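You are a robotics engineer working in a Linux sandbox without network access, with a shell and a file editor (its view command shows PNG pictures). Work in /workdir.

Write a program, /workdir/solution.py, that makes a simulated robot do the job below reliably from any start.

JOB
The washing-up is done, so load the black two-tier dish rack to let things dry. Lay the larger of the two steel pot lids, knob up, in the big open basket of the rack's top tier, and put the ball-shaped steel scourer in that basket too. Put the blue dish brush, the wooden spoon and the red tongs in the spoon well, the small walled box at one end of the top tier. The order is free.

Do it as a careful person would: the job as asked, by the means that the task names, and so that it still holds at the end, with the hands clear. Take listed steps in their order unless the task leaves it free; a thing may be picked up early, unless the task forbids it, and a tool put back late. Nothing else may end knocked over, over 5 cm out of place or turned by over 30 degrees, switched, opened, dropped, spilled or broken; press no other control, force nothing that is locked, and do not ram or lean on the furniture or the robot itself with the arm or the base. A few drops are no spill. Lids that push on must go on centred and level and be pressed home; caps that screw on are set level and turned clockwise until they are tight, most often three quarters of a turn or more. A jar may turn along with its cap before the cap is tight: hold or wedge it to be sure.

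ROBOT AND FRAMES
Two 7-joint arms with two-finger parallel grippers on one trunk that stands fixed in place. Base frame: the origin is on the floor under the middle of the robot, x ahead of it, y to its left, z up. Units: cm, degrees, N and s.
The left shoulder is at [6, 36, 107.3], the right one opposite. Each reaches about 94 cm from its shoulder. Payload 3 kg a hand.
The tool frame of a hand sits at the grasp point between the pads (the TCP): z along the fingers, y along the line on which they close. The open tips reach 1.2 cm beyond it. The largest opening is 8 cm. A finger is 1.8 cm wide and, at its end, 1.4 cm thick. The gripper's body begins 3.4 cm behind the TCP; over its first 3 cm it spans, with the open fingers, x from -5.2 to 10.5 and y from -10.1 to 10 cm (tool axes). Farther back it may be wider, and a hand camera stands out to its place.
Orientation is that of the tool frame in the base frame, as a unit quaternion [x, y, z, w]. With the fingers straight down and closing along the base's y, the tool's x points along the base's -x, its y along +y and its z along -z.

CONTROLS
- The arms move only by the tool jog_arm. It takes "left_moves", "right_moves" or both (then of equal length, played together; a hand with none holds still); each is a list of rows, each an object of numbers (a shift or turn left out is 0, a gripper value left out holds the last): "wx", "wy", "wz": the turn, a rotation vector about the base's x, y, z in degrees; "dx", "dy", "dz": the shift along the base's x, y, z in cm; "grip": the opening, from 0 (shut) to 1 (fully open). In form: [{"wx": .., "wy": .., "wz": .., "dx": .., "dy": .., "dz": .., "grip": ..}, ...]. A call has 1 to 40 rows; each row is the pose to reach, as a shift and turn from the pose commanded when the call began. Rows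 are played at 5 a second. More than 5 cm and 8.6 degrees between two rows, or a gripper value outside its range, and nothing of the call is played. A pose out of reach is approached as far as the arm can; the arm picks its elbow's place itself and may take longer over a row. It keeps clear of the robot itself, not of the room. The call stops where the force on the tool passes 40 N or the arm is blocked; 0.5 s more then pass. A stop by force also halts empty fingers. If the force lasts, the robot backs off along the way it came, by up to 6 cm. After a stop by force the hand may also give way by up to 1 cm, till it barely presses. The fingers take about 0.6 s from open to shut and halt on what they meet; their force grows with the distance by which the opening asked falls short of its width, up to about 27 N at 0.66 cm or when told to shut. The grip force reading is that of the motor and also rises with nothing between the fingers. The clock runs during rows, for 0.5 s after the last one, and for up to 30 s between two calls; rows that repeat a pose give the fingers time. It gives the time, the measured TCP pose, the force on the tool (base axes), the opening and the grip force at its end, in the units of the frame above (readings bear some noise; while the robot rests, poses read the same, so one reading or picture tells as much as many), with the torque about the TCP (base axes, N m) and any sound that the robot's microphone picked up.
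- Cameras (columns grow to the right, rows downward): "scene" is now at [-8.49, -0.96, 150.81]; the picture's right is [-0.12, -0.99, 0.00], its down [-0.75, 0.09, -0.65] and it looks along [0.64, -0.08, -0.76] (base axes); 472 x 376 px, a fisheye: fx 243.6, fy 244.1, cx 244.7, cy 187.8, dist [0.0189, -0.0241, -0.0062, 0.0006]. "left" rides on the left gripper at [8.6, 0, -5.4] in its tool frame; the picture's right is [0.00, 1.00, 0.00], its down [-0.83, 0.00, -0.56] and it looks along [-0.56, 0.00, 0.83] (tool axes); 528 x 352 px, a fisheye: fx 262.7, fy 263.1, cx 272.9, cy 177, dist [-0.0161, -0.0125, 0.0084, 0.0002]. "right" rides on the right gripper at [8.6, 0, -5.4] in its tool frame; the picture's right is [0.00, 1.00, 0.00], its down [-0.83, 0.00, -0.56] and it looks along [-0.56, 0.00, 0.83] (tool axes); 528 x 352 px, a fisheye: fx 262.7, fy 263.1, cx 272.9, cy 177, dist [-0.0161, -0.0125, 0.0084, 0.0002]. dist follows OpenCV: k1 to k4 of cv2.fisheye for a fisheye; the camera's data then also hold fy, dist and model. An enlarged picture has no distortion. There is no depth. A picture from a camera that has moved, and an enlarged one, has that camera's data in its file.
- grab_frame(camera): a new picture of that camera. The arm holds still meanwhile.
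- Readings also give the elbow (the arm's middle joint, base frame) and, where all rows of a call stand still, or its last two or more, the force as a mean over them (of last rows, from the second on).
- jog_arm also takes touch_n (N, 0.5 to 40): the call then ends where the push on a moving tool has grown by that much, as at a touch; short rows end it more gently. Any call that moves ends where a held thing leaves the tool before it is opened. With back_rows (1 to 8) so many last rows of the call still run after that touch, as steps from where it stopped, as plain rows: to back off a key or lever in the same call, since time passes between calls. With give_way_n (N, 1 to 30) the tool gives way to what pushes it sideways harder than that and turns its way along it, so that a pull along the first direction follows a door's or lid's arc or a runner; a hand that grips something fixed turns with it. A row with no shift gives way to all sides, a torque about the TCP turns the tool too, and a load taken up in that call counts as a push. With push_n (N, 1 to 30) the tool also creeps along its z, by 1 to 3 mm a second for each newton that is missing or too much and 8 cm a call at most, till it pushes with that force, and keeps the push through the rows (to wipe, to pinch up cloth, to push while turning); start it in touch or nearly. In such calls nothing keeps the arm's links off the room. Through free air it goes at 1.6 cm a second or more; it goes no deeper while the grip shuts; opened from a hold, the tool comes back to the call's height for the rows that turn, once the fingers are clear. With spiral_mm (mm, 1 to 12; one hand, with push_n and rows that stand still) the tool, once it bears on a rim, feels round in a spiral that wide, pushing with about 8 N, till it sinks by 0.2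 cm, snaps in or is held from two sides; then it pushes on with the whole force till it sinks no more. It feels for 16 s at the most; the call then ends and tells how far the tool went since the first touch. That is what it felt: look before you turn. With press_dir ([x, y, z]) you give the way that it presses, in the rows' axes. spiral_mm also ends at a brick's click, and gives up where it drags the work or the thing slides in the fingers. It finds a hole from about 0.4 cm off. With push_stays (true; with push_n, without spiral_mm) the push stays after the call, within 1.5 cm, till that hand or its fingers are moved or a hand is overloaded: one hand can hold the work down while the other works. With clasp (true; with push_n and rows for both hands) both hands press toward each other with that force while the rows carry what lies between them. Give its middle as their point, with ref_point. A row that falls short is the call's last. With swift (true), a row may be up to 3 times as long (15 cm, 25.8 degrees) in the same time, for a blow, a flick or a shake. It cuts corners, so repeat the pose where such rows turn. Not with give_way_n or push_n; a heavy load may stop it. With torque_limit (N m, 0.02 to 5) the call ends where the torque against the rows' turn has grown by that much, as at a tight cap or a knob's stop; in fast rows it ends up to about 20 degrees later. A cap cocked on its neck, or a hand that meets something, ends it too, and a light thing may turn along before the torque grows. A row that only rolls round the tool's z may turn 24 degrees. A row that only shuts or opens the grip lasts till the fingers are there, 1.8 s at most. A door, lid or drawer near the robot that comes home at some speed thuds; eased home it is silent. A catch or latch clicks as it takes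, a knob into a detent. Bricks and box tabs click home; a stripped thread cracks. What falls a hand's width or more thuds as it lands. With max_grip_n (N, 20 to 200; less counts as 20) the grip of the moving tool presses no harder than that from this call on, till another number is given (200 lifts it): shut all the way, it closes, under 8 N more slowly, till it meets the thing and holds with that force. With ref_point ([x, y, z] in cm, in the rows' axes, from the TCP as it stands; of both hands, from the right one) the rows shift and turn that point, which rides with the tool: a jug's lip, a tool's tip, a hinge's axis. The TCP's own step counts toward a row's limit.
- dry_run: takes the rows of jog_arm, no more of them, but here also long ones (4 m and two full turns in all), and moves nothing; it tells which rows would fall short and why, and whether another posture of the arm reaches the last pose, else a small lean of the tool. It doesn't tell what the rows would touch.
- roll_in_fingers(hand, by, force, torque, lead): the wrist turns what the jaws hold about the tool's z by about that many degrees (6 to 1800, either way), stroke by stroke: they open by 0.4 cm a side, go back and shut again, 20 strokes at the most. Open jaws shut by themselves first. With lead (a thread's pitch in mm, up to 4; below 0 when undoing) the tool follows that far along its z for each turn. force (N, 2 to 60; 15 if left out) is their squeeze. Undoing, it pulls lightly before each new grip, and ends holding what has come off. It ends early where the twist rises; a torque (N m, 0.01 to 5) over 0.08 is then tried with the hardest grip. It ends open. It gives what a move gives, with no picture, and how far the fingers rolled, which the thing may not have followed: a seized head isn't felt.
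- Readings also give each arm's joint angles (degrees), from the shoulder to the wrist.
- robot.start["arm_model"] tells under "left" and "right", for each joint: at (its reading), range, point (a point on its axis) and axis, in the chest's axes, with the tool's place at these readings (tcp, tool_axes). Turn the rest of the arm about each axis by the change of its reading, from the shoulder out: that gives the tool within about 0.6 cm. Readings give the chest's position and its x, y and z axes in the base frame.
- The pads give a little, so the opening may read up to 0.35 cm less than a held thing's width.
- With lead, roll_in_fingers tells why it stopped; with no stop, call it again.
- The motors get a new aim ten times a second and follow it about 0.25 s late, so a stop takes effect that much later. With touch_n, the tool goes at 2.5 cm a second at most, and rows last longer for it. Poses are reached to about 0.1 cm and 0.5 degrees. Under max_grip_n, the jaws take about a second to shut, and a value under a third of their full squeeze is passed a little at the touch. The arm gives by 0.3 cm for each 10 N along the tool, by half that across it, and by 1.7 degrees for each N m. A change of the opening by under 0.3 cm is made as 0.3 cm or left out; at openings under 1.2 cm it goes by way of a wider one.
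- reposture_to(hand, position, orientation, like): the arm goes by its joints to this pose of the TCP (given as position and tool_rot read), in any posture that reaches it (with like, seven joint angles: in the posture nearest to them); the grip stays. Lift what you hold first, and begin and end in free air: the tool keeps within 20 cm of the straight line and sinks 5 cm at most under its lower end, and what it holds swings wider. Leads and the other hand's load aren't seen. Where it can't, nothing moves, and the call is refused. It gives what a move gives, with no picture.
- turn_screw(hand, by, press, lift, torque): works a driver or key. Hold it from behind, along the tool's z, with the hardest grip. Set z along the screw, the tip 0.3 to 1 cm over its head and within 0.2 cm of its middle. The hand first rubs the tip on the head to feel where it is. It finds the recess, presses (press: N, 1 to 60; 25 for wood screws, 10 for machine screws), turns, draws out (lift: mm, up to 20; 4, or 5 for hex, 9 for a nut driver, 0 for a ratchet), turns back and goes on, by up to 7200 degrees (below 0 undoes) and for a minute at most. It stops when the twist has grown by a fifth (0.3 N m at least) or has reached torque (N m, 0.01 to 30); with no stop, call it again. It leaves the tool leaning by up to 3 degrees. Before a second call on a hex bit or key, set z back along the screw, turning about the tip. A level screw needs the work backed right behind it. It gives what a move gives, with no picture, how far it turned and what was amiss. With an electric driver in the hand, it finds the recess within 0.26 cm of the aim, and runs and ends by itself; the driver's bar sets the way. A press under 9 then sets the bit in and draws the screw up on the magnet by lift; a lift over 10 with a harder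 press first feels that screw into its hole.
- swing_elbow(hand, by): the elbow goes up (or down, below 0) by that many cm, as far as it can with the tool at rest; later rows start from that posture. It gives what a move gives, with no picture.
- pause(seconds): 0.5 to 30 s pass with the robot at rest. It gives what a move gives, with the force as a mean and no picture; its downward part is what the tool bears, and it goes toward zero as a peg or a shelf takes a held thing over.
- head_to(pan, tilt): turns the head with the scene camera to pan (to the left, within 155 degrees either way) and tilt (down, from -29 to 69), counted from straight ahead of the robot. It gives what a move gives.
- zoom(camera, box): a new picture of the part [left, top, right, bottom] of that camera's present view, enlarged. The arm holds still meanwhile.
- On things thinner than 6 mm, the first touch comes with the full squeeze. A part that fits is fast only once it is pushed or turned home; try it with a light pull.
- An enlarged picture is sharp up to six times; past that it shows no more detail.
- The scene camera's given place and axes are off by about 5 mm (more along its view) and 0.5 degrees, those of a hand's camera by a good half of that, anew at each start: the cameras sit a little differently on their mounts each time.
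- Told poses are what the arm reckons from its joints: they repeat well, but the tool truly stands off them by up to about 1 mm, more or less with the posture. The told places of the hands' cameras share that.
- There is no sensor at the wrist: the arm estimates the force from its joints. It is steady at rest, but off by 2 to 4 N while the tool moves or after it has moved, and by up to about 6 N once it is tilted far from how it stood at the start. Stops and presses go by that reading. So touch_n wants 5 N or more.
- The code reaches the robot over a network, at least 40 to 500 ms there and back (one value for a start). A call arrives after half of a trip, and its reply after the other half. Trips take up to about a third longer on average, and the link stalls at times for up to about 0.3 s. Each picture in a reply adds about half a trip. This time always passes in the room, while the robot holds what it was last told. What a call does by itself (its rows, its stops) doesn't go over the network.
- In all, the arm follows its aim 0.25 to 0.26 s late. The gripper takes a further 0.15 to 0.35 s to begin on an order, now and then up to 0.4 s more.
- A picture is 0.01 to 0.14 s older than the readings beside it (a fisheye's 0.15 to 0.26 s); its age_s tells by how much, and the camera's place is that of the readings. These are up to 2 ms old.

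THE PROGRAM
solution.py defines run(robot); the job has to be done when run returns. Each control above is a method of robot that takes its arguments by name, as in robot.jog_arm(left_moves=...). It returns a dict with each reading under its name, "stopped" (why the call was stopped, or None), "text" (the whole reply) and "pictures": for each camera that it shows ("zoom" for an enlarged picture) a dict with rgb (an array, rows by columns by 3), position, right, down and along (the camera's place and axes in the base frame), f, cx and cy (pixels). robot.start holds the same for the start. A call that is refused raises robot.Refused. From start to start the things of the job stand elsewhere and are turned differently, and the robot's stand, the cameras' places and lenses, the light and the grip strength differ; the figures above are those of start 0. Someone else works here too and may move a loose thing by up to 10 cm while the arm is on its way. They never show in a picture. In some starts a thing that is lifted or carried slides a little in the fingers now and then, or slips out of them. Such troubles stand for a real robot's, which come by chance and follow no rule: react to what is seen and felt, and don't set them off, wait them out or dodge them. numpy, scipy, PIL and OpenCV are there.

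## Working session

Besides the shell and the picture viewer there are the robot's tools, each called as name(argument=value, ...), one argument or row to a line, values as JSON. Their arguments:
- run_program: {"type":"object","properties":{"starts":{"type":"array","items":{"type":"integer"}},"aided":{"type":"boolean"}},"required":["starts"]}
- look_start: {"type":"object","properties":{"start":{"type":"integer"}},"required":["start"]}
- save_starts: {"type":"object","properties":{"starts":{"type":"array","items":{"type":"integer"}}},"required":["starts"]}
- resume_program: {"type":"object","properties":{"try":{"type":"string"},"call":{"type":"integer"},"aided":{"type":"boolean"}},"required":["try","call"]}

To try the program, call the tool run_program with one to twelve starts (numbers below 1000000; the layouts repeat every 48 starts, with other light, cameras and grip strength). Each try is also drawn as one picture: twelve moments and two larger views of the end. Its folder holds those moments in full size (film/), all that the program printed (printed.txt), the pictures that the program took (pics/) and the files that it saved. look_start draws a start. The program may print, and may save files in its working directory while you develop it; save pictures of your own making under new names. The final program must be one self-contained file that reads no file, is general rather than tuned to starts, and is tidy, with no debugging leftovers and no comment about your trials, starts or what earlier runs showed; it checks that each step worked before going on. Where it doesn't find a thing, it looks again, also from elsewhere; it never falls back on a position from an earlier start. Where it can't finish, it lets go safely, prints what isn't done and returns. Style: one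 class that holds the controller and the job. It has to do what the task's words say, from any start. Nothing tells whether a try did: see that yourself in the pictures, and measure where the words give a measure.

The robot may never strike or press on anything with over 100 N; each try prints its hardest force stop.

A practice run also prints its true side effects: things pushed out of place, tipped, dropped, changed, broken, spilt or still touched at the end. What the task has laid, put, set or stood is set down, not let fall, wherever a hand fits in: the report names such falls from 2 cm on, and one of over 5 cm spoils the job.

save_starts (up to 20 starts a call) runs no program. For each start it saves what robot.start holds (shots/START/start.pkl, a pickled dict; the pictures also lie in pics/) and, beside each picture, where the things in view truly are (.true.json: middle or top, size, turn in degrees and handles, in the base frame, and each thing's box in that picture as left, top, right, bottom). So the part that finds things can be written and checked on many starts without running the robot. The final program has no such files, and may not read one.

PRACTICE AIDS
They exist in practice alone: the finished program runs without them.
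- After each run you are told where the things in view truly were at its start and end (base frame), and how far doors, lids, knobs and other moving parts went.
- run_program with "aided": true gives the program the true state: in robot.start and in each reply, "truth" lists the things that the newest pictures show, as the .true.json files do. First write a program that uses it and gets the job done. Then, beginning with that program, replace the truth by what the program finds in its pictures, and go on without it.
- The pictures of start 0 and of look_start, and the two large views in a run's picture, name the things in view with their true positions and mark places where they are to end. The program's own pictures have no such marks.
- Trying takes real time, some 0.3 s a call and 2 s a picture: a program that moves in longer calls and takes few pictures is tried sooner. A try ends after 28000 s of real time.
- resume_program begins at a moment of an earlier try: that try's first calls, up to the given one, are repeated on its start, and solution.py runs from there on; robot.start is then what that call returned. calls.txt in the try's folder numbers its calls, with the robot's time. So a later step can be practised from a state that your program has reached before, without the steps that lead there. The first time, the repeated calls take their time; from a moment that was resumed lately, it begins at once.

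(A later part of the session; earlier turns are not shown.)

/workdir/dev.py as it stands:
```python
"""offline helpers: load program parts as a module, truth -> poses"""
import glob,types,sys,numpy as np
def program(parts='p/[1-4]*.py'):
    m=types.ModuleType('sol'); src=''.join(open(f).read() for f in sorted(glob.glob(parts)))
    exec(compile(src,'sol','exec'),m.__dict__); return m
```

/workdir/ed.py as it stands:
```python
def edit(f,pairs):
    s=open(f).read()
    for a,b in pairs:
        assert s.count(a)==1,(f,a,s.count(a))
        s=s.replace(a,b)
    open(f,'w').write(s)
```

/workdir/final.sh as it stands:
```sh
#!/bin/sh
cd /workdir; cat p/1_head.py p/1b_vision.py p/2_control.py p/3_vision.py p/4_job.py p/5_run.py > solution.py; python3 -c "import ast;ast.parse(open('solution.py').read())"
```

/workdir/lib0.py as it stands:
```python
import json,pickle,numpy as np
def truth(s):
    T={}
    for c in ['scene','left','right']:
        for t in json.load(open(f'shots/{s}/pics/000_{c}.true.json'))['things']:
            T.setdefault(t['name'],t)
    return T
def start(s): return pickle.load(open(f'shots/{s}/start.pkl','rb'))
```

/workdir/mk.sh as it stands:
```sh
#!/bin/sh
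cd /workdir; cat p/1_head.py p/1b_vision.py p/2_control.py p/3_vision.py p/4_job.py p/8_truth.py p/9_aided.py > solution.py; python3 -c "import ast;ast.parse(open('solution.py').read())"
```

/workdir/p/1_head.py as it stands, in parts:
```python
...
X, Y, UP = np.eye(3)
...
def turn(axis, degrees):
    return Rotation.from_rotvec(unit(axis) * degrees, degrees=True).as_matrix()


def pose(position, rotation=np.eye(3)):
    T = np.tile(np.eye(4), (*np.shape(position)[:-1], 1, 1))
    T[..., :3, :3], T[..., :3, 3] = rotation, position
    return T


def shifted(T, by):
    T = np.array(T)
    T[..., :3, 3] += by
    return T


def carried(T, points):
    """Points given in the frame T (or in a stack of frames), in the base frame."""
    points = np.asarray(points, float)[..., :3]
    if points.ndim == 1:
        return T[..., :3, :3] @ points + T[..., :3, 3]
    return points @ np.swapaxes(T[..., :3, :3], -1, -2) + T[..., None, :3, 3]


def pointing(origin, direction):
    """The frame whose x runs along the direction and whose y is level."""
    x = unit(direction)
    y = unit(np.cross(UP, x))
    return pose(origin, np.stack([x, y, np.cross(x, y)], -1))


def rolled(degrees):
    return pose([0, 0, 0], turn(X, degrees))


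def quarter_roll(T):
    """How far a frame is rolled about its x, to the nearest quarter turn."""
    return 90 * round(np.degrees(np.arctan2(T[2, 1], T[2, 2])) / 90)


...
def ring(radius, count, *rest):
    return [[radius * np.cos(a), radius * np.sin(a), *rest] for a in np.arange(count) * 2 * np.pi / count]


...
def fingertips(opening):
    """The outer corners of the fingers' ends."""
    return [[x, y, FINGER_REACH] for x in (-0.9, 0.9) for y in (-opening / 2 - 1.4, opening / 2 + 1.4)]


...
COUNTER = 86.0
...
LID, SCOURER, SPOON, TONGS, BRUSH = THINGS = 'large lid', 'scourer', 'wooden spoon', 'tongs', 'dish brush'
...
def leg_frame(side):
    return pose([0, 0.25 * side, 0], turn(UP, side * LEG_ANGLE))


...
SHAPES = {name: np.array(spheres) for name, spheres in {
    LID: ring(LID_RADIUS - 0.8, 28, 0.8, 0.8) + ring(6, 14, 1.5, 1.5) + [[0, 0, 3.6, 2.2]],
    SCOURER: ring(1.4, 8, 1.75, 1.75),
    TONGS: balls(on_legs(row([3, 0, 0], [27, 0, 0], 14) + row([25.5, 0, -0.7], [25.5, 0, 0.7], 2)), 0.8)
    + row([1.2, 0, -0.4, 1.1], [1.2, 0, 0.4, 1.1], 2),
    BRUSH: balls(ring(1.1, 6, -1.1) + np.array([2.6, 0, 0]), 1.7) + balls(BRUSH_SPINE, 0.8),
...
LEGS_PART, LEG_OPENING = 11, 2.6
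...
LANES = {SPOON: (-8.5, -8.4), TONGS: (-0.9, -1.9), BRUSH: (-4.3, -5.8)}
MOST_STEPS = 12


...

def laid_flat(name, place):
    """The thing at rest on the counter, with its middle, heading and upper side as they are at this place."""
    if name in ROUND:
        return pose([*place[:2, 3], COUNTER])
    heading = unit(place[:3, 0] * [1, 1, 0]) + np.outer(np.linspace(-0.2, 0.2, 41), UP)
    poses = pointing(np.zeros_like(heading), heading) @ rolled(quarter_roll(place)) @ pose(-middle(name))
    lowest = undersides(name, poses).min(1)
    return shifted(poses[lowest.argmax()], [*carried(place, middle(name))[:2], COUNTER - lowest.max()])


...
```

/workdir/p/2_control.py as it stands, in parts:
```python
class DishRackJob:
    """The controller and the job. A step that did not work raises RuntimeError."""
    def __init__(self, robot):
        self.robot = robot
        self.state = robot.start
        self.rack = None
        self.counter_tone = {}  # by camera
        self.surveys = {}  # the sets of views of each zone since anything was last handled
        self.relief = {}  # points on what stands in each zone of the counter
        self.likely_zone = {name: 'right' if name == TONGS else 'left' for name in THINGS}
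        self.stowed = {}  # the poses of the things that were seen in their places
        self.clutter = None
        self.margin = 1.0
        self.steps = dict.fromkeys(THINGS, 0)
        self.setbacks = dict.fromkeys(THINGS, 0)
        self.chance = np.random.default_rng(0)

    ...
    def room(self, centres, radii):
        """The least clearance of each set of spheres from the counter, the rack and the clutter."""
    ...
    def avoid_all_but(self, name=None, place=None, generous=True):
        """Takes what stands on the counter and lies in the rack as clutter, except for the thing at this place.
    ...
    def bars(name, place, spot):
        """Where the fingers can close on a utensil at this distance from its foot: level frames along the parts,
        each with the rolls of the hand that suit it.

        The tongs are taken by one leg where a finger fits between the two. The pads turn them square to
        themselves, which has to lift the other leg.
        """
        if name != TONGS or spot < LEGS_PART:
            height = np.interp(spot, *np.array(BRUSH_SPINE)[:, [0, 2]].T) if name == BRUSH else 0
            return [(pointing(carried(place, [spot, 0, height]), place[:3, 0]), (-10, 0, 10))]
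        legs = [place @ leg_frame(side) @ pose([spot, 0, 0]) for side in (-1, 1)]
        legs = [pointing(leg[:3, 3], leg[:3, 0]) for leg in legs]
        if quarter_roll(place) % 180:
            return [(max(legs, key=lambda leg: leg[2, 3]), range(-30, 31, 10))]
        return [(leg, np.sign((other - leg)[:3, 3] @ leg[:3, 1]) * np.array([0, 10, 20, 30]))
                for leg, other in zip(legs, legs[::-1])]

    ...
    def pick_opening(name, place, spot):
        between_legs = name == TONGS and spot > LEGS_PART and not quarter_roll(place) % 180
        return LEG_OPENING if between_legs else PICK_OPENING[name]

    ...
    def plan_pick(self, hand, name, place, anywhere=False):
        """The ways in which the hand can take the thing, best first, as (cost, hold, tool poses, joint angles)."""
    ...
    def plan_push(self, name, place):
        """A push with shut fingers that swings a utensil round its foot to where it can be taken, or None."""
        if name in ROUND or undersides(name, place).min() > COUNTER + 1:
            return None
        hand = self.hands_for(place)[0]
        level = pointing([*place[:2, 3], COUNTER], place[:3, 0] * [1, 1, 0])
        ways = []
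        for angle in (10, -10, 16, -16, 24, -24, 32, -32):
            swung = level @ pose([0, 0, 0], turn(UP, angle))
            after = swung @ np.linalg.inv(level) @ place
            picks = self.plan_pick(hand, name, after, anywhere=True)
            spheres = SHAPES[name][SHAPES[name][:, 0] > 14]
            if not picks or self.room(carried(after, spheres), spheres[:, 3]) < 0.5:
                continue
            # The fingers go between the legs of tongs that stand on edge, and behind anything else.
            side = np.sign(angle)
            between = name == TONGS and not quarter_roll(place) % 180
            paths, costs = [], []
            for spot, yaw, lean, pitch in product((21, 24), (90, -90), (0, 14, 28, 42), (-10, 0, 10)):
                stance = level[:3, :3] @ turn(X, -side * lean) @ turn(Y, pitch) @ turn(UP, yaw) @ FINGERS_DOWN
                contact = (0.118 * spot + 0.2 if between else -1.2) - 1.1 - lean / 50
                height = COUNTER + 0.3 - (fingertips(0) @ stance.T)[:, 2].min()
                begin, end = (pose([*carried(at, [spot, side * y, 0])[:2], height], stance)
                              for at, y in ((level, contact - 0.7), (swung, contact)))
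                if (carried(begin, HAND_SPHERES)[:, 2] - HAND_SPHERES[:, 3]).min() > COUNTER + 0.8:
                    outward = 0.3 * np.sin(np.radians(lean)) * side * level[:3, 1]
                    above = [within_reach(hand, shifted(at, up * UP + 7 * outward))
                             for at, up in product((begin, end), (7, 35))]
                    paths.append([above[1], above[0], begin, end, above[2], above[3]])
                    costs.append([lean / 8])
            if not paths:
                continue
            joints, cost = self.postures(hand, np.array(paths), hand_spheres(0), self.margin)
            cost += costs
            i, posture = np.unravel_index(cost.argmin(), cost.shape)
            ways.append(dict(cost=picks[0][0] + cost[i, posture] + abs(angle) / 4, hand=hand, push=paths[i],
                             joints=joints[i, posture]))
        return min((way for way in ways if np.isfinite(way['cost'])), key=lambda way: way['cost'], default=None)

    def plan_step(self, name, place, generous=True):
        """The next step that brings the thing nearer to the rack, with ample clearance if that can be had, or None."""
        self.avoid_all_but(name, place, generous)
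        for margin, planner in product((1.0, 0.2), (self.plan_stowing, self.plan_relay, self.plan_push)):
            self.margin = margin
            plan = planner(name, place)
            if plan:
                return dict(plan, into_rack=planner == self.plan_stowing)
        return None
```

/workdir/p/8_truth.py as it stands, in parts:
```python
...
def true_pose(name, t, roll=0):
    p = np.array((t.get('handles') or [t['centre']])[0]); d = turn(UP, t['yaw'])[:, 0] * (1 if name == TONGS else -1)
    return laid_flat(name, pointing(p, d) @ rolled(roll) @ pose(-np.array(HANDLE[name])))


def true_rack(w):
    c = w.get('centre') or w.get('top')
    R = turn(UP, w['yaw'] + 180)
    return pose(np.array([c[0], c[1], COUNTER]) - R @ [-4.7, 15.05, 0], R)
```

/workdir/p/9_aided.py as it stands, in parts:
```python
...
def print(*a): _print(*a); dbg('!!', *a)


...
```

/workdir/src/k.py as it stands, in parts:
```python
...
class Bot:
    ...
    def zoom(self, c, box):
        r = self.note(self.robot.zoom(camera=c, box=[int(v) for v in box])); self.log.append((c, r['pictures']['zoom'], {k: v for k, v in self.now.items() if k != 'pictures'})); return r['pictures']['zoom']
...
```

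resume_program(
  try="030_start1012",
  call=202,
  aided=true,
)

```text
start 1012: the program crashed; ended at 332 s after 2 calls; force stops 0; side effects: sponge bowl was pushed out of place; tongs is still touched; steel scourer was let fall 2 cm into its place; picture: runs/031_start1012/film.png
truly, at the start (base frame, cm): large steel lid middle [66.1, 12.8, 88.9], turned -175.0 degrees; dish rack top basket top [69.4, -31.5, 103.6], turned -180.0 degrees; steel scourer middle [59.1, 33.6, 87.7], turned 3.0 degrees; dish brush middle [86.0, 31.0, 88.0], turned -88.0 degrees; dish rack spoon well top [64.0, -9.8, 103.6], turned -180.0 degrees; wooden spoon middle [70.0, 45.0, 86.8], turned 180.0 degrees; dish rack middle [67.5, -24.4, 99.7], turned -180.0 degrees
truly, at the end (base frame, cm): large steel lid middle [69.3, -28.6, 111.1], turned 155.0 degrees; dish rack top basket top [69.3, -31.6, 103.6], turned 180.0 degrees; steel scourer middle [69.2, -42.6, 105.7], turned -75.0 degrees; dish brush middle [86.0, 31.0, 88.0], turned -88.0 degrees; dish rack spoon well top [63.9, -9.9, 103.6], turned 180.0 degrees; wooden spoon middle [60.5, -4.8, 112.8], turned -90.0 degrees; tongs middle [77.5, -59.4, 97.2], turned -18.0 degrees; sponge middle [87.6, -77.0, 88.4]; black-rimmed bowl middle [88.3, -77.6, 88.2], turned -171.0 degrees; sink plug middle [103.5, -61.5, 87.8], turned -180.0 degrees; large steel pot middle [112.5, -46.5, 91.6], turned 180.0 degrees; dish rack middle [67.4, -24.5, 99.7], turned 180.0 degrees; wiping cloth middle [113.3, -79.3, 86.1], its own corners [[123.6, -69.3, 86.2], [104.0, -68.7, 86.1], [103.3, -88.6, 86.1], [123.0, -89.2, 86.1]], 100% lying open
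truly, parts that move: kitchen scale tare button slides from 0 (shut) to 2 (open) mm: -0 at the start, -0 to -0 on the way, -0 at the end; kettle lid turns from 0 (shut) to 82 (open) degrees: -0 at the start, -0 to -0 on the way, -0 at the end; kettle switch turns from 0 (shut) to 14 (open) degrees: 0 at the start, 0 to 0 on the way, 0 at the end; top drawer slides from 0 (shut) to 515 (open) mm: -0 at the start, -0 to -0 on the way, -0 at the end; right low cupboard door turns from 0 (shut) to 108 (open) degrees: 0 at the start, 0 to 0 on the way, 0 at the end
[79.83, -59.7, 98.03] [0.929, -0.172, 0.243, -0.218] 0.38 [-1.7, -0.9, -1.7] None
large steel lid [69.3, -28.6, 111.1] 1 [[69.3, -28.6, 113.3]]
Traceback (most recent call last):
  File "solution.py", line 6, in run
    for t in r.get('truth', []): print(t['name'], t['centre'], t.get('tilt'), t.get('handles'))
                                                  ~^^^^^^^^^^
KeyError: 'centre'
```

resume_program(
  try="030_start1012",
  call=211,
  aided=true,
)

```text
start 1012: the program ran to its end; ended at 357 s after 4 calls; force stops 0; side effects: sponge bowl was pushed out of place; tongs is still touched; steel scourer was let fall 2 cm into its place; picture: runs/032_start1012/film.png
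truly, at the start (base frame, cm): large steel lid middle [66.1, 12.8, 88.9], turned -175.0 degrees; dish rack top basket top [69.4, -31.5, 103.6], turned -180.0 degrees; steel scourer middle [59.1, 33.6, 87.7], turned 3.0 degrees; dish brush middle [86.0, 31.0, 88.0], turned -88.0 degrees; dish rack spoon well top [64.0, -9.8, 103.6], turned -180.0 degrees; wooden spoon middle [70.0, 45.0, 86.8], turned 180.0 degrees; dish rack middle [67.5, -24.4, 99.7], turned -180.0 degrees
truly, at the end (base frame, cm): large steel lid middle [69.2, -28.6, 111.1], turned 155.0 degrees; steel scourer middle [69.2, -42.6, 105.7], turned -75.0 degrees; dish brush middle [86.0, 31.0, 88.0], turned -88.0 degrees; dish rack spoon well top [63.9, -9.9, 103.6], turned 180.0 degrees; wooden spoon middle [60.5, -4.8, 112.8], turned -90.0 degrees; tongs middle [67.2, -7.1, 121.1], turned 86.0 degrees; dish rack middle [67.4, -24.6, 99.7], turned 180.0 degrees
[66.45, -5.71, 123.07] [0.562, 0.604, 0.384, -0.415] 0.38 [-0.9, 5.0, 0.1] stopped in row 1 (right hand): the force on the tool changed by as much as was asked; the commanded pose now lies on the row's line, as far along as the tool got
large steel lid [69.2, -28.6, 111.1] 0 [[69.3, -28.6, 113.3]]
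steel scourer [69.2, -42.6, 105.7] 5 None
dish brush [86.0, 31.0, 88.0] 0 [[85.7, 37.5, 87.3]]
wooden spoon [60.5, -4.8, 112.8] 39 [[60.6, 0.0, 116.4]]
tongs [67.2, -7.1, 121.1] 39 [[68.4, -9.6, 119.0]]
dish rack [67.4, -24.6, 99.7] 0 None
```

resume_program(
  try="030_start1012",
  call=218,
  aided=true,
)

```text
start 1012: the program crashed; ended at 382 s after 2 calls; force stops 0; side effects: sponge bowl was pushed out of place; tongs is still touched; steel scourer was let fall 2 cm into its place; picture: runs/033_start1012/film.png
truly, at the start (base frame, cm): large steel lid middle [66.1, 12.8, 88.9], turned -175.0 degrees; dish rack top basket top [69.4, -31.5, 103.6], turned -180.0 degrees; steel scourer middle [59.1, 33.6, 87.7], turned 3.0 degrees; dish brush middle [86.0, 31.0, 88.0], turned -88.0 degrees; dish rack spoon well top [64.0, -9.8, 103.6], turned -180.0 degrees; wooden spoon middle [70.0, 45.0, 86.8], turned 180.0 degrees; dish rack middle [67.5, -24.4, 99.7], turned -180.0 degrees
truly, at the end (base frame, cm): large steel lid middle [69.3, -28.6, 111.1], turned 155.0 degrees; steel scourer middle [69.2, -42.6, 105.7], turned -75.0 degrees; dish brush middle [86.0, 31.0, 88.0], turned -88.0 degrees; wooden spoon middle [60.5, -4.8, 112.8], turned -90.0 degrees; tongs middle [77.6, -59.4, 97.2], turned -18.0 degrees; sponge middle [87.6, -77.0, 88.4]; black-rimmed bowl middle [88.3, -77.6, 88.2], turned -171.0 degrees; sink plug middle [103.5, -61.5, 87.8], turned -180.0 degrees; large steel pot middle [112.5, -46.5, 91.6], turned 180.0 degrees; dish rack middle [67.4, -24.5, 99.7], turned 180.0 degrees; wiping cloth middle [113.3, -79.3, 86.1], its own corners [[123.6, -69.3, 86.2], [104.0, -68.7, 86.1], [103.3, -88.6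, 86.1], [123.0, -89.2, 86.1]], 100% lying open
[79.88, -59.65, 98.05] [0.93, -0.168, 0.243, -0.218] 0.38 [0.0, -0.9, -2.3] None
large steel lid [69.3, -28.6, 111.1] 1 [[69.3, -28.6, 113.3]]
steel scourer [69.2, -42.6, 105.7] 5 None
dish brush [86.0, 31.0, 88.0] 0 [[85.7, 37.5, 87.3]]
Traceback (most recent call last):
  File "solution.py", line 6, in run
    for t in r.get('truth', []): print(t['name'], t['centre'], t.get('tilt'), t.get('handles'))
                                                  ~^^^^^^^^^^
KeyError: 'centre'
```

resume_program(
  try="030_start1012",
  call=219,
  aided=true,
)

```text
start 1012: the program ran to its end; ended at 389 s after 4 calls; force stops 0; side effects: sponge bowl was pushed out of place; tongs is still touched; steel scourer was let fall 2 cm into its place; picture: runs/034_start1012/film.png
truly, at the start (base frame, cm): large steel lid middle [66.1, 12.8, 88.9], turned -175.0 degrees; dish rack top basket top [69.4, -31.5, 103.6], turned -180.0 degrees; steel scourer middle [59.1, 33.6, 87.7], turned 3.0 degrees; dish brush middle [86.0, 31.0, 88.0], turned -88.0 degrees; dish rack spoon well top [64.0, -9.8, 103.6], turned -180.0 degrees; wooden spoon middle [70.0, 45.0, 86.8], turned 180.0 degrees; dish rack middle [67.5, -24.4, 99.7], turned -180.0 degrees
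truly, at the end (base frame, cm): large steel lid middle [69.3, -28.6, 111.1], turned 155.0 degrees; steel scourer middle [69.2, -42.6, 105.7], turned -75.0 degrees; dish brush middle [86.0, 31.0, 88.0], turned -88.0 degrees; wooden spoon middle [60.5, -4.8, 112.8], turned -90.0 degrees; tongs middle [77.6, -59.4, 89.8], turned -20.0 degrees; sponge middle [87.6, -77.0, 88.4]; black-rimmed bowl middle [88.3, -77.6, 88.2], turned -171.0 degrees; sink plug middle [103.5, -61.5, 87.8], turned -180.0 degrees; large steel pot middle [112.5, -46.5, 91.6], turned 180.0 degrees; dish rack middle [67.4, -24.5, 99.7], turned 180.0 degrees; wiping cloth middle [113.3, -79.3, 86.1], its own corners [[123.6, -69.3, 86.2], [104.0, -68.7, 86.1], [103.3, -88.6, 86.1], [123.0, -89.2, 86.1]], 100% lying open; top drawer middle [82.9, -19.5, 72.4], slid to -0.0 (shut 0.0, open 51.5)
truly, parts that move: top drawer slides from 0 (shut) to 515 (open) mm: -0 at the start, -0 to -0 on the way, -0 at the end
[79.94, -59.76, 90.81] [0.93, -0.17, 0.247, -0.214] 0.38 [0.3, 0.2, -0.5] None
large steel lid [69.3, -28.6, 111.1] 1 [[69.3, -28.6, 113.3]]
steel scourer [69.2, -42.6, 105.7] 5 None
dish brush [86.0, 31.0, 88.0] 0 [[85.7, 37.5, 87.3]]
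wooden spoon [60.5, -4.8, 112.8] 39 [[60.6, 0.0, 116.4]]
tongs [77.6, -59.4, 89.8] 28 [[74.2, -59.5, 89.2]]
sponge [87.6, -77.0, 88.4] None None
black-rimmed bowl [88.3, -77.6, 88.2] 0 None
dish soap bar [88.9, -81.5, 88.2] 0 None
sink plug [103.5, -61.5, 87.8] 0 None
large steel pot [112.5, -46.5, 91.6] 0 None
dish rack [67.4, -24.5, 99.7] 0 None
wiping cloth [113.3, -79.3, 86.1] None None
top drawer [82.9, -19.5, 72.4] None [[56.5, -19.5, 74.1]]
```

```bash
cd /workdir; cat > solution.py <<'E'
def run(robot):
    s = robot.start
    print(s['right_position'], s['right_tool_rot'], s['right_gripper_width'], s['right_contact_force'], s.get('stopped'))
    r = robot.zoom(camera='right', box=[100, 0, 450, 350])
    for t in r.get('truth', []):
        if 'bowl' in t['name'] or 'tongs' in t['name']: print(t)
    robot.head_to(pan=-38, tilt=32)
    robot.zoom(camera='scene', box=[190, 130, 300, 240])
E
```

```text
(no output)
```

resume_program(
  try="030_start1012",
  call=200,
  aided=true,
)

```text
start 1012: the program ran to its end; ended at 331 s after 3 calls; force stops 0; side effects: steel scourer was let fall 2 cm into its place; picture: runs/035_start1012/film.png
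truly, at the start (base frame, cm): large steel lid middle [66.1, 12.8, 88.9], turned -175.0 degrees; dish rack top basket top [69.4, -31.5, 103.6], turned -180.0 degrees; steel scourer middle [59.1, 33.6, 87.7], turned 3.0 degrees; dish brush middle [86.0, 31.0, 88.0], turned -88.0 degrees; dish rack spoon well top [64.0, -9.8, 103.6], turned -180.0 degrees; wooden spoon middle [70.0, 45.0, 86.8], turned 180.0 degrees; dish rack middle [67.5, -24.4, 99.7], turned -180.0 degrees
truly, at the end (base frame, cm): large steel lid middle [69.3, -28.6, 111.1], turned 155.0 degrees; dish rack top basket top [69.3, -31.6, 103.6], turned 180.0 degrees; steel scourer middle [69.2, -42.6, 105.7], turned -75.0 degrees; dish brush middle [86.0, 31.0, 88.0], turned -88.0 degrees; dish rack spoon well top [63.9, -9.9, 103.6], turned 180.0 degrees; wooden spoon middle [60.5, -4.8, 112.8], turned -90.0 degrees; tongs middle [77.8, -58.4, 89.7], turned -19.0 degrees; sponge middle [89.0, -71.3, 88.4]; black-rimmed bowl middle [89.6, -72.4, 88.2], turned 180.0 degrees; sink plug middle [103.5, -61.5, 87.8], turned -180.0 degrees; large steel pot middle [112.5, -46.5, 91.6], turned 180.0 degrees; dish rack middle [67.4, -24.5, 99.7], turned 180.0 degrees; wiping cloth middle [113.3, -79.3, 86.1], its own corners [[123.6, -69.3, 86.2], [104.0, -68.7, 86.1], [103.3, -88.6, 86.1], [123.0, -89.2, 86.1]], 100% lying open; top drawer middle [82.9, -19.5, 72.4], slid to -0.0 (shut 0.0, open 51.5)
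truly, parts that move: kitchen scale tare button slides from 0 (shut) to 2 (open) mm: -0 at the start, -0 to -0 on the way, -0 at the end; kettle lid turns from 0 (shut) to 82 (open) degrees: -0 at the start, -0 to -0 on the way, -0 at the end; kettle switch turns from 0 (shut) to 14 (open) degrees: 0 at the start, 0 to 0 on the way, 0 at the end; top drawer slides from 0 (shut) to 515 (open) mm: -0 at the start, -0 to -0 on the way, -0 at the end; right low cupboard door turns from 0 (shut) to 108 (open) degrees: 0 at the start, 0 to 0 on the way, 0 at the end
[79.8, -58.94, 91.0] [0.932, -0.158, 0.239, -0.22] 4.36 [-0.4, -0.3, -0.3] None
{'name': 'tongs', 'centre': [77.8, -58.4, 89.7], 'size': [26.9, 4.5, 3.0], 'yaw': -19.0, 'tilt': 90, 'foot_top_z': [86.0, 93.4], 'handles': [[75.0, -57.4, 87.9]]}
{'name': 'black-rimmed bowl', 'centre': [89.6, -72.4, 88.2], 'size': [16.6, 16.2, 4.4], 'yaw': 180.0, 'tilt': 0, 'foot_top_z': [86.0, 90.4]}
```

resume_program(
  try="030_start1012",
  call=201,
  aided=true,
)

```text
start 1012: the program ran to its end; ended at 332 s after 3 calls; force stops 0; side effects: tongs is still touched; steel scourer was let fall 2 cm into its place; picture: runs/036_start1012/film.png
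truly, at the start (base frame, cm): large steel lid middle [66.1, 12.8, 88.9], turned -175.0 degrees; dish rack top basket top [69.4, -31.5, 103.6], turned -180.0 degrees; steel scourer middle [59.1, 33.6, 87.7], turned 3.0 degrees; dish brush middle [86.0, 31.0, 88.0], turned -88.0 degrees; dish rack spoon well top [64.0, -9.8, 103.6], turned -180.0 degrees; wooden spoon middle [70.0, 45.0, 86.8], turned 180.0 degrees; dish rack middle [67.5, -24.4, 99.7], turned -180.0 degrees
truly, at the end (base frame, cm): large steel lid middle [69.3, -28.6, 111.1], turned 155.0 degrees; steel scourer middle [69.2, -42.6, 105.7], turned -75.0 degrees; dish brush middle [86.0, 31.0, 88.0], turned -88.0 degrees; wooden spoon middle [60.5, -4.8, 112.8], turned -90.0 degrees; tongs middle [77.8, -58.3, 89.7], turned -19.0 degrees; sponge middle [89.0, -71.3, 88.4]; black-rimmed bowl middle [89.6, -72.4, 88.2], turned 180.0 degrees; sink plug middle [103.5, -61.5, 87.8], turned -180.0 degrees; large steel pot middle [112.5, -46.5, 91.6], turned 180.0 degrees; dish rack middle [67.4, -24.5, 99.7], turned 180.0 degrees; wiping cloth middle [113.3, -79.3, 86.1], its own corners [[123.6, -69.3, 86.2], [104.0, -68.7, 86.1], [103.3, -88.6, 86.1], [123.0, -89.2, 86.1]], 100% lying open; top drawer middle [82.9, -19.5, 72.4], slid to -0.0 (shut 0.0, open 51.5)
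truly, parts that move: top drawer slides from 0 (shut) to 515 (open) mm: -0 at the start, -0 to -0 on the way, -0 at the end
[79.83, -58.95, 91.03] [0.933, -0.154, 0.239, -0.221] 1.64 [1.0, 0.3, 1.3] None
{'name': 'tongs', 'centre': [77.8, -58.3, 89.7], 'size': [26.9, 4.5, 3.0], 'yaw': -19.0, 'tilt': 87, 'foot_top_z': [85.9, 93.6], 'handles': [[75.0, -57.3, 87.9]]}
{'name': 'black-rimmed bowl', 'centre': [89.6, -72.4, 88.2], 'size': [16.6, 16.2, 4.4], 'yaw': 180.0, 'tilt': 0, 'foot_top_z': [86.0, 90.4]}
```

```bash
cd /workdir; python3 - <<'E'
from ed import edit
edit('p/1_head.py',[("""def laid_flat(name, place):""","""def lies_on_one_leg(name, place):
    \"\"\"Whether these are tongs with one leg above the other, rather than with both standing on edge.\"\"\"
    return name == TONGS and quarter_roll(place) % 180 != 0


def laid_flat(name, place):""")])
edit('p/2_control.py',[
("""        if quarter_roll(place) % 180:
            return [(max(legs""","""        if lies_on_one_leg(name, place):
            return [(max(legs"""),
("""        between_legs = name == TONGS and spot > LEGS_PART and not quarter_roll(place) % 180
""","""        between_legs = name == TONGS and spot > LEGS_PART and not lies_on_one_leg(name, place)
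"""),
("""        \"\"\"A push with shut fingers that swings a utensil round its foot to where it can be taken, or None.\"\"\"
""","""        \"\"\"A push with shut fingers that swings a utensil round its foot to where it can be taken, or None.

        Tongs that lie on one leg are pushed by the upper one, so that they tip over.
        \"\"\"
"""),
("""        ways = []
        for angle in (10, -10, 16, -16, 24, -24, 32, -32):
            swung = level @ pose([0, 0, 0], turn(UP, angle))
            after = swung @ np.linalg.inv(level) @ place
            picks = self.plan_pick(hand, name, after, anywhere=True)
            spheres = SHAPES[name][SHAPES[name][:, 0] > 14]
            if not picks or self.room(carried(after, spheres), spheres[:, 3]) < 0.5:
                continue
            # The fingers go between the legs of tongs that stand on edge, and behind anything else.
            side = np.sign(angle)
            between = name == TONGS and not quarter_roll(place) % 180
            paths, costs = [], []
""","""        tipping = lies_on_one_leg(name, place)
        ways = []
        for angle, side in product((16,) if tipping else (10, 16, 24, 32), (1, -1)):
            swung = level @ pose([0, 0, 0], turn(UP, side * angle))
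            after = swung @ np.linalg.inv(level) @ (laid_flat(name, place @ rolled(90)) if tipping else place)
            picks = self.plan_pick(hand, name, after, anywhere=True)
            spheres = SHAPES[name][SHAPES[name][:, 0] > 14]
            if not picks or self.room(carried(after, spheres), spheres[:, 3]) < 0.5:
                continue
            # The fingers go between the legs of tongs that stand on edge, and behind anything else.
            between = name == TONGS and not tipping
            paths, costs = [], []
"""),
("""                height = COUNTER + 0.3 - (fingertips(0)""","""                height = COUNTER + (4.3 if tipping else 0.3) - (fingertips(0)"""),
("""abs(angle) / 4, hand=hand""","""angle / 4, hand=hand"""),
("""        for margin, planner in product((1.0, 0.2), (self.plan_stowing, self.plan_relay, self.plan_push)):
            self.margin = margin
""","""        tries = product(MARGINS, (self.plan_stowing, self.plan_relay, self.plan_push))
        if lies_on_one_leg(name, place):
            # Held by its edges, the upper leg is apt to snap round in the fingers, so that comes last.
            tries = [(margin, planner) for planner in (self.plan_push, self.plan_relay) for margin in MARGINS]
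        for margin, planner in tries:
            self.margin = margin
"""),
("""        self.margin = 1.0
""","""        self.margin = MARGINS[0]
"""),
])
edit('p/1_head.py',[("""MOST_STEPS = 12
""","""
# The clearance that a plan keeps: an ample one if that can be had, else a scant one.
MARGINS = (1.0, 0.2)
MOST_STEPS = 12
""")])
E
cat p/8_truth.py; ROLL=90 python3 t8.py tongs 0 1 2 3 4 5 6 7 8 9 10 11 12 14 30 43
```

```text
TRUE_NAMES = {LID: 'large steel lid', SCOURER: 'steel scourer', TONGS: 'tongs', SPOON: 'wooden spoon', BRUSH: 'dish brush'}
HANDLE = {SPOON: [20.85, 0, 0], BRUSH: [19, 0, 0], TONGS: [11.4, 0, 0], LID: [0, 0, 5], SCOURER: [0, 0, 1.75]}


def true_pose(name, t, roll=0):
    p = np.array((t.get('handles') or [t['centre']])[0]); d = turn(UP, t['yaw'])[:, 0] * (1 if name == TONGS else -1)
    return laid_flat(name, pointing(p, d) @ rolled(roll) @ pose(-np.array(HANDLE[name])))


def true_rack(w):
    c = w.get('centre') or w.get('top')
    R = turn(UP, w['yaw'] + 180)
    return pose(np.array([c[0], c[1], COUNTER]) - R @ [-4.7, 15.05, 0], R)
0 [0. 0.] tongs        right m1.0 cost 4.4 0.5s PUSH [ 54.9 -68.2] [ 61.3 -71.9] [ 0.1  0.1 -1. ] 5.0
1 [-0. -5.] tongs        right m1.0 cost 15.9 0.3s PUSH [ 56.4 -50.3] [ 57.7 -57.6] [ 0.1  0.7 -0.7] 2.1
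2 [0. 0.] tongs        right m1.0 cost 11.3 0.3s PUSH [ 60.  -55.4] [ 60.7 -62.8] [-0.2  0.4 -0.9] 2.6
3 [5. 0.] tongs        right m1.0 cost 8.6 0.3s PUSH [ 73.3 -56.7] [ 71.5 -63.9] [ 0.1  0.5 -0.9] 3.1
5 [-0.  0.] tongs        right m1.0 cost 11.0 0.3s PUSH [ 56.1 -53.2] [ 56.1 -60.6] [-0.2  0.7 -0.7] 4.5
6 [-0.  0.] tongs        right m1.0 cost 13.0 0.3s PUSH [ 60.9 -52.6] [ 61.5 -60. ] [-0.2  0.6 -0.7] 3.8
7 [5. 0.] tongs        right m1.0 cost 13.5 3.4s RELAY1 room 2.5 0.9 hold [11.9  1.5  0. ] z [ 0.2  0.4 -0.9] [ 0.2  0.  -1. ] (array([ 53.7, -65.8]), array([ 1., -0.]))
8 [5. 5.] tongs        right m1.0 cost 9.5 0.4s PUSH [ 59.2 -55. ] [ 59.2 -61.6] [-0.2  0.5 -0.9] 2.9
9 [-0.  0.] tongs        right m1.0 cost 11.0 0.3s PUSH [ 56.1 -53.2] [ 56.1 -60.6] [-0.2  0.7 -0.7] 4.5
11 [ 0. -5.] tongs        right m1.0 cost 14.2 0.3s PUSH [ 59.4 -52.4] [ 61.1 -59.6] [-0.2  0.7 -0.7] 3.6
12 [-0. -5.] tongs        right m1.0 cost 11.0 0.3s PUSH [ 56.1 -53.2] [ 56.1 -60.6] [-0.2  0.7 -0.7] 4.3
14 [ 5. -5.] tongs        right m1.0 cost 4.6 3.3s RELAY1 room 3.1 4.4 hold [12.   1.5  0. ] z [ 0.4  0.4 -0.8] [ 0.3  0.3 -0.9] (array([ 57.8, -75.7]), array([0.7, 0.7]))
30 [5. 5.] tongs        right m1.0 cost 22.5 3.3s RELAY1 room 1.6 1.0 hold [12.   1.5  0. ] z [ 0.4  0.6 -0.7] [ 0.5 -0.  -0.9] (array([ 53.7, -65.8]), array([ 1., -0.]))
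43 [ 5. -5.] tongs        right m1.0 cost 7.3 0.5s PUSH [ 49.9 -59.6] [ 51.9 -66.8] [ 0.2  0.  -1. ] 2.7
```

```bash
cd /workdir; ./mk.sh; cat st.sh
```

```text
#!/bin/sh
# short digest of a run's debug files
for d in runs/$1_start*; do echo "== $d"; grep -E "!!|heard|REFUSED|NOT FOUND|push|m 0.2" $d/debug.txt | cut -c1-${2:-150}; done
```

resume_program(
  try="030_start1012",
  call=191,
  aided=true,
)

```text
start 1012: the program ran to its end; ended at 580 s after 157 calls; force stops 0; side effects: steel scourer was let fall 2 cm into its place; picture: runs/037_start1012/film.png
truly, at the start (base frame, cm): large steel lid middle [66.1, 12.8, 88.9], turned -175.0 degrees; dish rack top basket top [69.4, -31.5, 103.6], turned -180.0 degrees; steel scourer middle [59.1, 33.6, 87.7], turned 3.0 degrees; dish brush middle [86.0, 31.0, 88.0], turned -88.0 degrees; dish rack spoon well top [64.0, -9.8, 103.6], turned -180.0 degrees; wooden spoon middle [70.0, 45.0, 86.8], turned 180.0 degrees; dish rack middle [67.5, -24.4, 99.7], turned -180.0 degrees
truly, at the end (base frame, cm): large steel lid middle [69.3, -28.6, 111.1], turned 155.0 degrees; dish rack top basket top [69.3, -31.6, 103.6], turned 180.0 degrees; steel scourer middle [69.2, -42.6, 105.7], turned -75.0 degrees; dish brush middle [61.8, -6.7, 112.1], turned -81.0 degrees; dish rack spoon well top [63.9, -9.9, 103.6], turned 180.0 degrees; wooden spoon middle [60.2, -4.5, 113.1], turned -92.0 degrees; tongs middle [65.2, -4.9, 113.0], turned 94.0 degrees
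truly, parts that move: kitchen scale tare button slides from 0 (shut) to 2 (open) mm: -0 at the start, -0 to -0 on the way, -0 at the end; kettle lid turns from 0 (shut) to 82 (open) degrees: -0 at the start, -0 to -0 on the way, -0 at the end; kettle switch turns from 0 (shut) to 14 (open) degrees: 0 at the start, 0 to 0 on the way, 0 at the end; top drawer slides from 0 (shut) to 515 (open) mm: -0 at the start, -0 to -0 on the way, -0 at the end; right low cupboard door turns from 0 (shut) to 108 (open) degrees: 0 at the start, 0 to 0 on the way, 0 at the end
The rack is loaded.
```

```bash
cd /workdir; cut -c1-190 runs/037_start1012/debug.txt
```

```text
#12 t=323 rack [ 68.9 -25.    0.1] true [ 68.6 -25. ] 180.0
#41 t=356 found large lid [ 0.4 -3.7 22. ] dir [0. 0. 1.] roll 0 err [-0.1 -0.2 -0.3] STOWED [ 0.5 -3.5 25.1] 1
#41 t=356 found scourer [  0.4 -18.1  17.8] dir [0. 0. 1.] roll 0 err [-0.  -0.6 -0.1] STOWED [  0.4 -17.5  19.7] 6
#41 t=356 found wooden spoon [-8.1 20.3 27.2] dir [0.1 0.8 0.5] roll 180 err [0.5 0.2 0. ] STOWED [-8.4 20.3 26.8] 39
#41 t=356 found tongs [  9.  -33.8   2.7] dir [ 0.9 -0.4  0.1] roll 90 err [ 0.3 -0.6  0.5]
   plan right relay m 1.0 cost 13.0 hold [11.9  1.5  0. ] z [ 0.4  0.4 -0.8] put [ 65.1 -67.7  89.9] 4s
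   hover [-0.3  0.1  0. ] err [ 0.  -0.5  0.5]
#64 t=403 found tongs [ -1.  -43.3   1.5] dir [0.8 0.6 0. ] roll 180 err [ 0.3 -0.3  0. ]
   plan right direct m 1.0 cost 9.8 hold [16.5 -2.2  0. ] z [ 0.1  0.1 -1. ] put [ 65.   -4.5 116.2] 0s
   hover [-0.5  0.3  0. ] err [-0.2 -0.   0. ]
   held w 0.37 foot moved [0.7 0.1 3.1] err [ 0.2 -1.3  1. ] err [-0.  -0.1  1.1]
   #79 jog_ t=441 [64.79, -4.79, 116.49] w0.37 touch
#92 t=458 found tongs [-1.6 20.2 26.1] dir [-0.1  0.7  0.7] roll 0 err [ 0.7  0.3 -0.7] STOWED [-3.7 20.3 27. ] 39
#101 t=469 found dish brush [16.8 56.6  1.9] dir [-0.   1.  -0.1] roll 0 err [-0.3  0.3 -0. ]
   plan left relay m 1.0 cost 8.3 hold [20.6  0.   0.4] z [ 0.  -0.4 -0.9] put [73.  38.9 87.6] 4s
   hover [ 0.1 -0.1  0. ] err [-0.2  0.2 -0. ]
   #114 jog_ t=499 [73.05, 38.89, 87.54] w2.42 touch
#127 t=517 found dish brush [ 4.1 55.9  1.9] dir [-0.   1.  -0.1] roll 0 err [-0.   0.2 -0. ]
   plan left direct m 1.0 cost 5.0 hold [19.   0.   0.2] z [ 0.  -0.2 -1. ] put [ 63.   -3.1 118.7] 0s
   hover [-0.1 -0.   0. ] err [-0.1  0.2 -0. ]
   held w 2.45 foot moved [0.3 0.  2.1] err [-0.1  0.2  0.2] err [-0.1  0.2  0.2]
   #143 jog_ t=556 [63.03, -2.67, 119.95] w2.44 touch
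#155 t=573 found dish brush [-6.8 18.2 26.3] dir [0.  0.8 0.6] roll -90 err [ 0.4 -0.2  0.1] STOWED [-7.1 18.3 26.1] 88
!! The rack is loaded.
```

```bash
cd /workdir; cat > t16.py <<'E'
from lib0 import *
import dev,time,sys,os
m=dev.program('p/[1238]*.py'); np.set_printoptions(precision=1,suppress=True,linewidth=200)
class R: start={}
def setup(off):
    j=m.DishRackJob(R); j.rack=m.pose([63.65+off[0],-24.85+off[1],86])
    j.relief={'left':np.array([np.array(p)+c for c,r,z in [((105,31,0),11.8,94),((85,52.5,0),5,90),((88,10,0),2,91),((84.6,-72.4,0),7.7,90.5),((98.5,-61.5,0),2,89),((107.5,-46.5,0),9,97)] for p in m.ring(r+.7,60,z)])+[*off,0]}
    return j
cases=[((5,0),m.laid_flat(m.TONGS,m.pointing([77.7,-58.6,88],[0.9,-0.33,0])@m.rolled(90)@m.pose([-14,0,0])))]
for s in (7,14,30):
    T=truth(s); off=(m.true_rack(T['dish rack spoon well'])[:3,3]-[63.65,-24.85,86])[:2]; cases.append((off,m.true_pose(m.TONGS,T['tongs'],90)))
for off,P in cases:
    j=setup(off); j.avoid_all_but(m.TONGS,P); print(off,P[:2,3],P[:3,0])
    level=m.pointing([*P[:2,3],86],P[:3,0]*[1,1,0])
    for j.margin in (1,0.2):
      for a in (16,-16,10,-10):
        after=level@m.pose([0,0,0],m.turn(m.UP,a))@np.linalg.inv(level)@m.laid_flat(m.TONGS,P@m.rolled(90))
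        sp=m.SHAPES[m.TONGS]; sp=sp[sp[:,0]>14]
        print('  ',j.margin,a,len(j.plan_pick('right',m.TONGS,after,True)),j.room(m.carried(after,sp),sp[:,3]).round(1))
E
python3 t16.py
```

```text
(5, 0) [ 64.6 -53.8] [ 0.9 -0.3  0.1]
   1 16 0 3.0
   1 -16 35 2.1
   1 10 8 3.0
   1 -10 24 2.3
   0.2 16 8 3.0
   0.2 -16 48 2.1
   0.2 10 12 3.0
   0.2 -10 38 2.3
[5.1 0. ] [ 64.2 -60.7] [1.  0.1 0.1]
   1 16 3 2.4
   1 -16 38 1.6
   1 10 6 3.0
   1 -10 24 2.2
   0.2 16 4 2.4
   0.2 -16 44 1.6
   0.2 10 8 3.0
   0.2 -10 36 2.2
[ 5.1 -5. ] [ 62.7 -66.6] [1.  0.3 0.1]
   1 16 1 -0.8
   1 -16 18 1.6
   1 10 2 -0.0
   1 -10 8 2.2
   0.2 16 2 -0.8
   0.2 -16 30 1.6
   0.2 10 5 -0.0
   0.2 -10 24 2.2
[4.9 5. ] [ 66.4 -53.9] [1.  0.2 0.1]
   1 16 0 -0.7
   1 -16 16 1.6
   1 10 1 1.3
   1 -10 8 2.3
   0.2 16 1 -0.7
   0.2 -16 28 1.6
   0.2 10 4 1.3
   0.2 -10 16 2.3
```

```bash
cd /workdir; python3 - <<'E'
from ed import edit
edit('p/2_control.py',[
("""product((16,) if tipping else (10, 16, 24, 32), (1, -1)):""","""product((14,) if tipping else (10, 16, 24, 32), (1, -1)):"""),
("""            spheres = SHAPES[name][SHAPES[name][:, 0] > 14]
            if not picks or self.room(carried(after, spheres), spheres[:, 3]) < 0.5:
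                continue
""","""            spheres = SHAPES[name][SHAPES[name][:, 0] > 14]
            room = self.room(carried(shifted([after] * 2, np.outer([0, 3], UP)), spheres), spheres[:, 3]).min()
            if not picks or room < 0.5:
                continue
"""),
("""            for spot, yaw, lean, pitch in product((21, 24), (90, -90), (0, 14, 28, 42), (-10, 0, 10)):
""","""            spots = (16, 19, 22) if tipping else (21, 24)
            for spot, yaw, lean, pitch in product(spots, (90, -90), (0, 14, 28, 42), (-20, -10, 0, 10, 20)):
                spread = leg_frame(1)[1] @ [spot, 0, 0, 1]
"""),
("""(0.118 * spot + 0.2 if between else -1.2)""","""(spread if between else -1.2)"""),
("""(4.3 if tipping else 0.3)""","""(2 * spread - 1.2 if tipping else 0.3)"""),
])
E
cat >> t16.py <<'E'
    p=j.plan_step(m.TONGS,P); print('PUSH' if 'push' in p else 'relay',j.margin,p['cost'],*([p['push'][2][:3,3],p['push'][3][:3,3],p['push'][2][:3,2]] if 'push' in p else []))
E
python3 t16.py | grep -v "^   "; sed -n '/def plan_push/,/def plan_step/p' p/2_control.py
```

```text
(5, 0) [ 64.6 -53.8] [ 0.9 -0.3  0.1]
relay 1.0 14.232968673262187
[5.1 0. ] [ 64.2 -60.7] [1.  0.1 0.1]
relay 1.0 12.350389739934288
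[ 5.1 -5. ] [ 62.7 -66.6] [1.  0.3 0.1]
relay 1.0 4.545403300986102
[4.9 5. ] [ 66.4 -53.9] [1.  0.2 0.1]
relay 1.0 17.089658486360374
    def plan_push(self, name, place):
        """A push with shut fingers that swings a utensil round its foot to where it can be taken, or None.

        Tongs that lie on one leg are pushed by the upper one, so that they tip over.
        """
        if name in ROUND or undersides(name, place).min() > COUNTER + 1:
            return None
        hand = self.hands_for(place)[0]
        level = pointing([*place[:2, 3], COUNTER], place[:3, 0] * [1, 1, 0])
        tipping = lies_on_one_leg(name, place)
        ways = []
        for angle, side in product((14,) if tipping else (10, 16, 24, 32), (1, -1)):
            swung = level @ pose([0, 0, 0], turn(UP, side * angle))
            after = swung @ np.linalg.inv(level) @ (laid_flat(name, place @ rolled(90)) if tipping else place)
            picks = self.plan_pick(hand, name, after, anywhere=True)
            spheres = SHAPES[name][SHAPES[name][:, 0] > 14]
            room = self.room(carried(shifted([after] * 2, np.outer([0, 3], UP)), spheres), spheres[:, 3]).min()
            if not picks or room < 0.5:
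                continue
            # The fingers go between the legs of tongs that stand on edge, and behind anything else.
            between = name == TONGS and not tipping
            paths, costs = [], []
            spots = (16, 19, 22) if tipping else (21, 24)
            for spot, yaw, lean, pitch in product(spots, (90, -90), (0, 14, 28, 42), (-20, -10, 0, 10, 20)):
                spread = leg_frame(1)[1] @ [spot, 0, 0, 1]
                stance = level[:3, :3] @ turn(X, -side * lean) @ turn(Y, pitch) @ turn(UP, yaw) @ FINGERS_DOWN
                contact = (spread if between else -1.2) - 1.1 - lean / 50
                height = COUNTER + (2 * spread - 1.2 if tipping else 0.3) - (fingertips(0) @ stance.T)[:, 2].min()
                begin, end = (pose([*carried(at, [spot, side * y, 0])[:2], height], stance)
                              for at, y in ((level, contact - 0.7), (swung, contact)))
                if (carried(begin, HAND_SPHERES)[:, 2] - HAND_SPHERES[:, 3]).min() > COUNTER + 0.8:
                    outward = 0.3 * np.sin(np.radians(lean)) * side * level[:3, 1]
                    above = [within_reach(hand, shifted(at, up * UP + 7 * outward))
                             for at, up in product((begin, end), (7, 35))]
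                    paths.append([above[1], above[0], begin, end, above[2], above[3]])
                    costs.append([lean / 8])
            if not paths:
                continue
            joints, cost = self.postures(hand, np.array(paths), hand_spheres(0), self.margin)
            cost += costs
            i, posture = np.unravel_index(cost.argmin(), cost.shape)
            ways.append(dict(cost=picks[0][0] + cost[i, posture] + angle / 4, hand=hand, push=paths[i],
                             joints=joints[i, posture]))
        return min((way for way in ways if np.isfinite(way['cost'])), key=lambda way: way['cost'], default=None)

    def plan_step(self, name, place, generous=True):
```

```bash
cd /workdir; cat >> t16.py <<'E'
    for j.margin in (1,0.2):
      for a in (14,-14):
        after=level@m.pose([0,0,0],m.turn(m.UP,a))@np.linalg.inv(level)@m.laid_flat(m.TONGS,P@m.rolled(90))
        print('::',j.margin,a,len(j.plan_pick('right',m.TONGS,after,True)),j.room(m.carried(m.shifted([after]*2,np.outer([0,3],m.UP)),sp),sp[:,3]).round(1))
    orig=j.postures
    def spy(hand,paths,on,margin,*a):
        r=orig(hand,paths,on,margin,*a)
        if paths.shape[1]==6:
            print('::  paths',len(paths),[np.isfinite(orig(hand,paths[:,k:k+1],on,margin)[1]).any(1).sum() for k in range(6)],np.isfinite(r[1]).sum(), np.isfinite(orig(hand,paths[:,2:4],on,margin)[1]).any(1).sum())
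        return r
    j.postures=spy; j.plan_push(m.TONGS,P)
E
python3 t16.py | grep -v "^   "; cat p/1_head.py | grep -n "def leg_frame" -A2
```

```text
(5, 0) [ 64.6 -53.8] [ 0.9 -0.3  0.1]
relay 1.0 14.232968673262187
:: 1 14 2 [3.  4.4]
:: 1 -14 30 [ 2.2 -0.5]
:: 0.2 14 8 [3.  4.4]
:: 0.2 -14 46 [ 2.2 -0.5]
::  paths 120 [np.int64(120), np.int64(24), np.int64(0), np.int64(0), np.int64(9), np.int64(120)] 0 0
[5.1 0. ] [ 64.2 -60.7] [1.  0.1 0.1]
relay 1.0 12.350389739934288
:: 1 14 4 [3.  3.1]
:: 1 -14 32 [ 2.  -0.2]
:: 0.2 14 5 [3.  3.1]
:: 0.2 -14 42 [ 2.  -0.2]
::  paths 120 [np.int64(120), np.int64(23), np.int64(0), np.int64(0), np.int64(2), np.int64(120)] 0 0
[ 5.1 -5. ] [ 62.7 -66.6] [1.  0.3 0.1]
relay 1.0 4.545403300986102
:: 1 14 2 [-0.8 -0.8]
:: 1 -14 16 [ 1.5 -0.7]
:: 0.2 14 3 [-0.8 -0.8]
:: 0.2 -14 30 [ 1.5 -0.7]
[4.9 5. ] [ 66.4 -53.9] [1.  0.2 0.1]
relay 1.0 17.089658486360374
:: 1 14 0 [-0. -0.]
:: 1 -14 10 [ 1.5 -0.3]
:: 0.2 14 1 [-0. -0.]
:: 0.2 -14 22 [ 1.5 -0.3]
215:def leg_frame(side):
216-    return pose([0, 0.25 * side, 0], turn(UP, side * LEG_ANGLE))
217-
```

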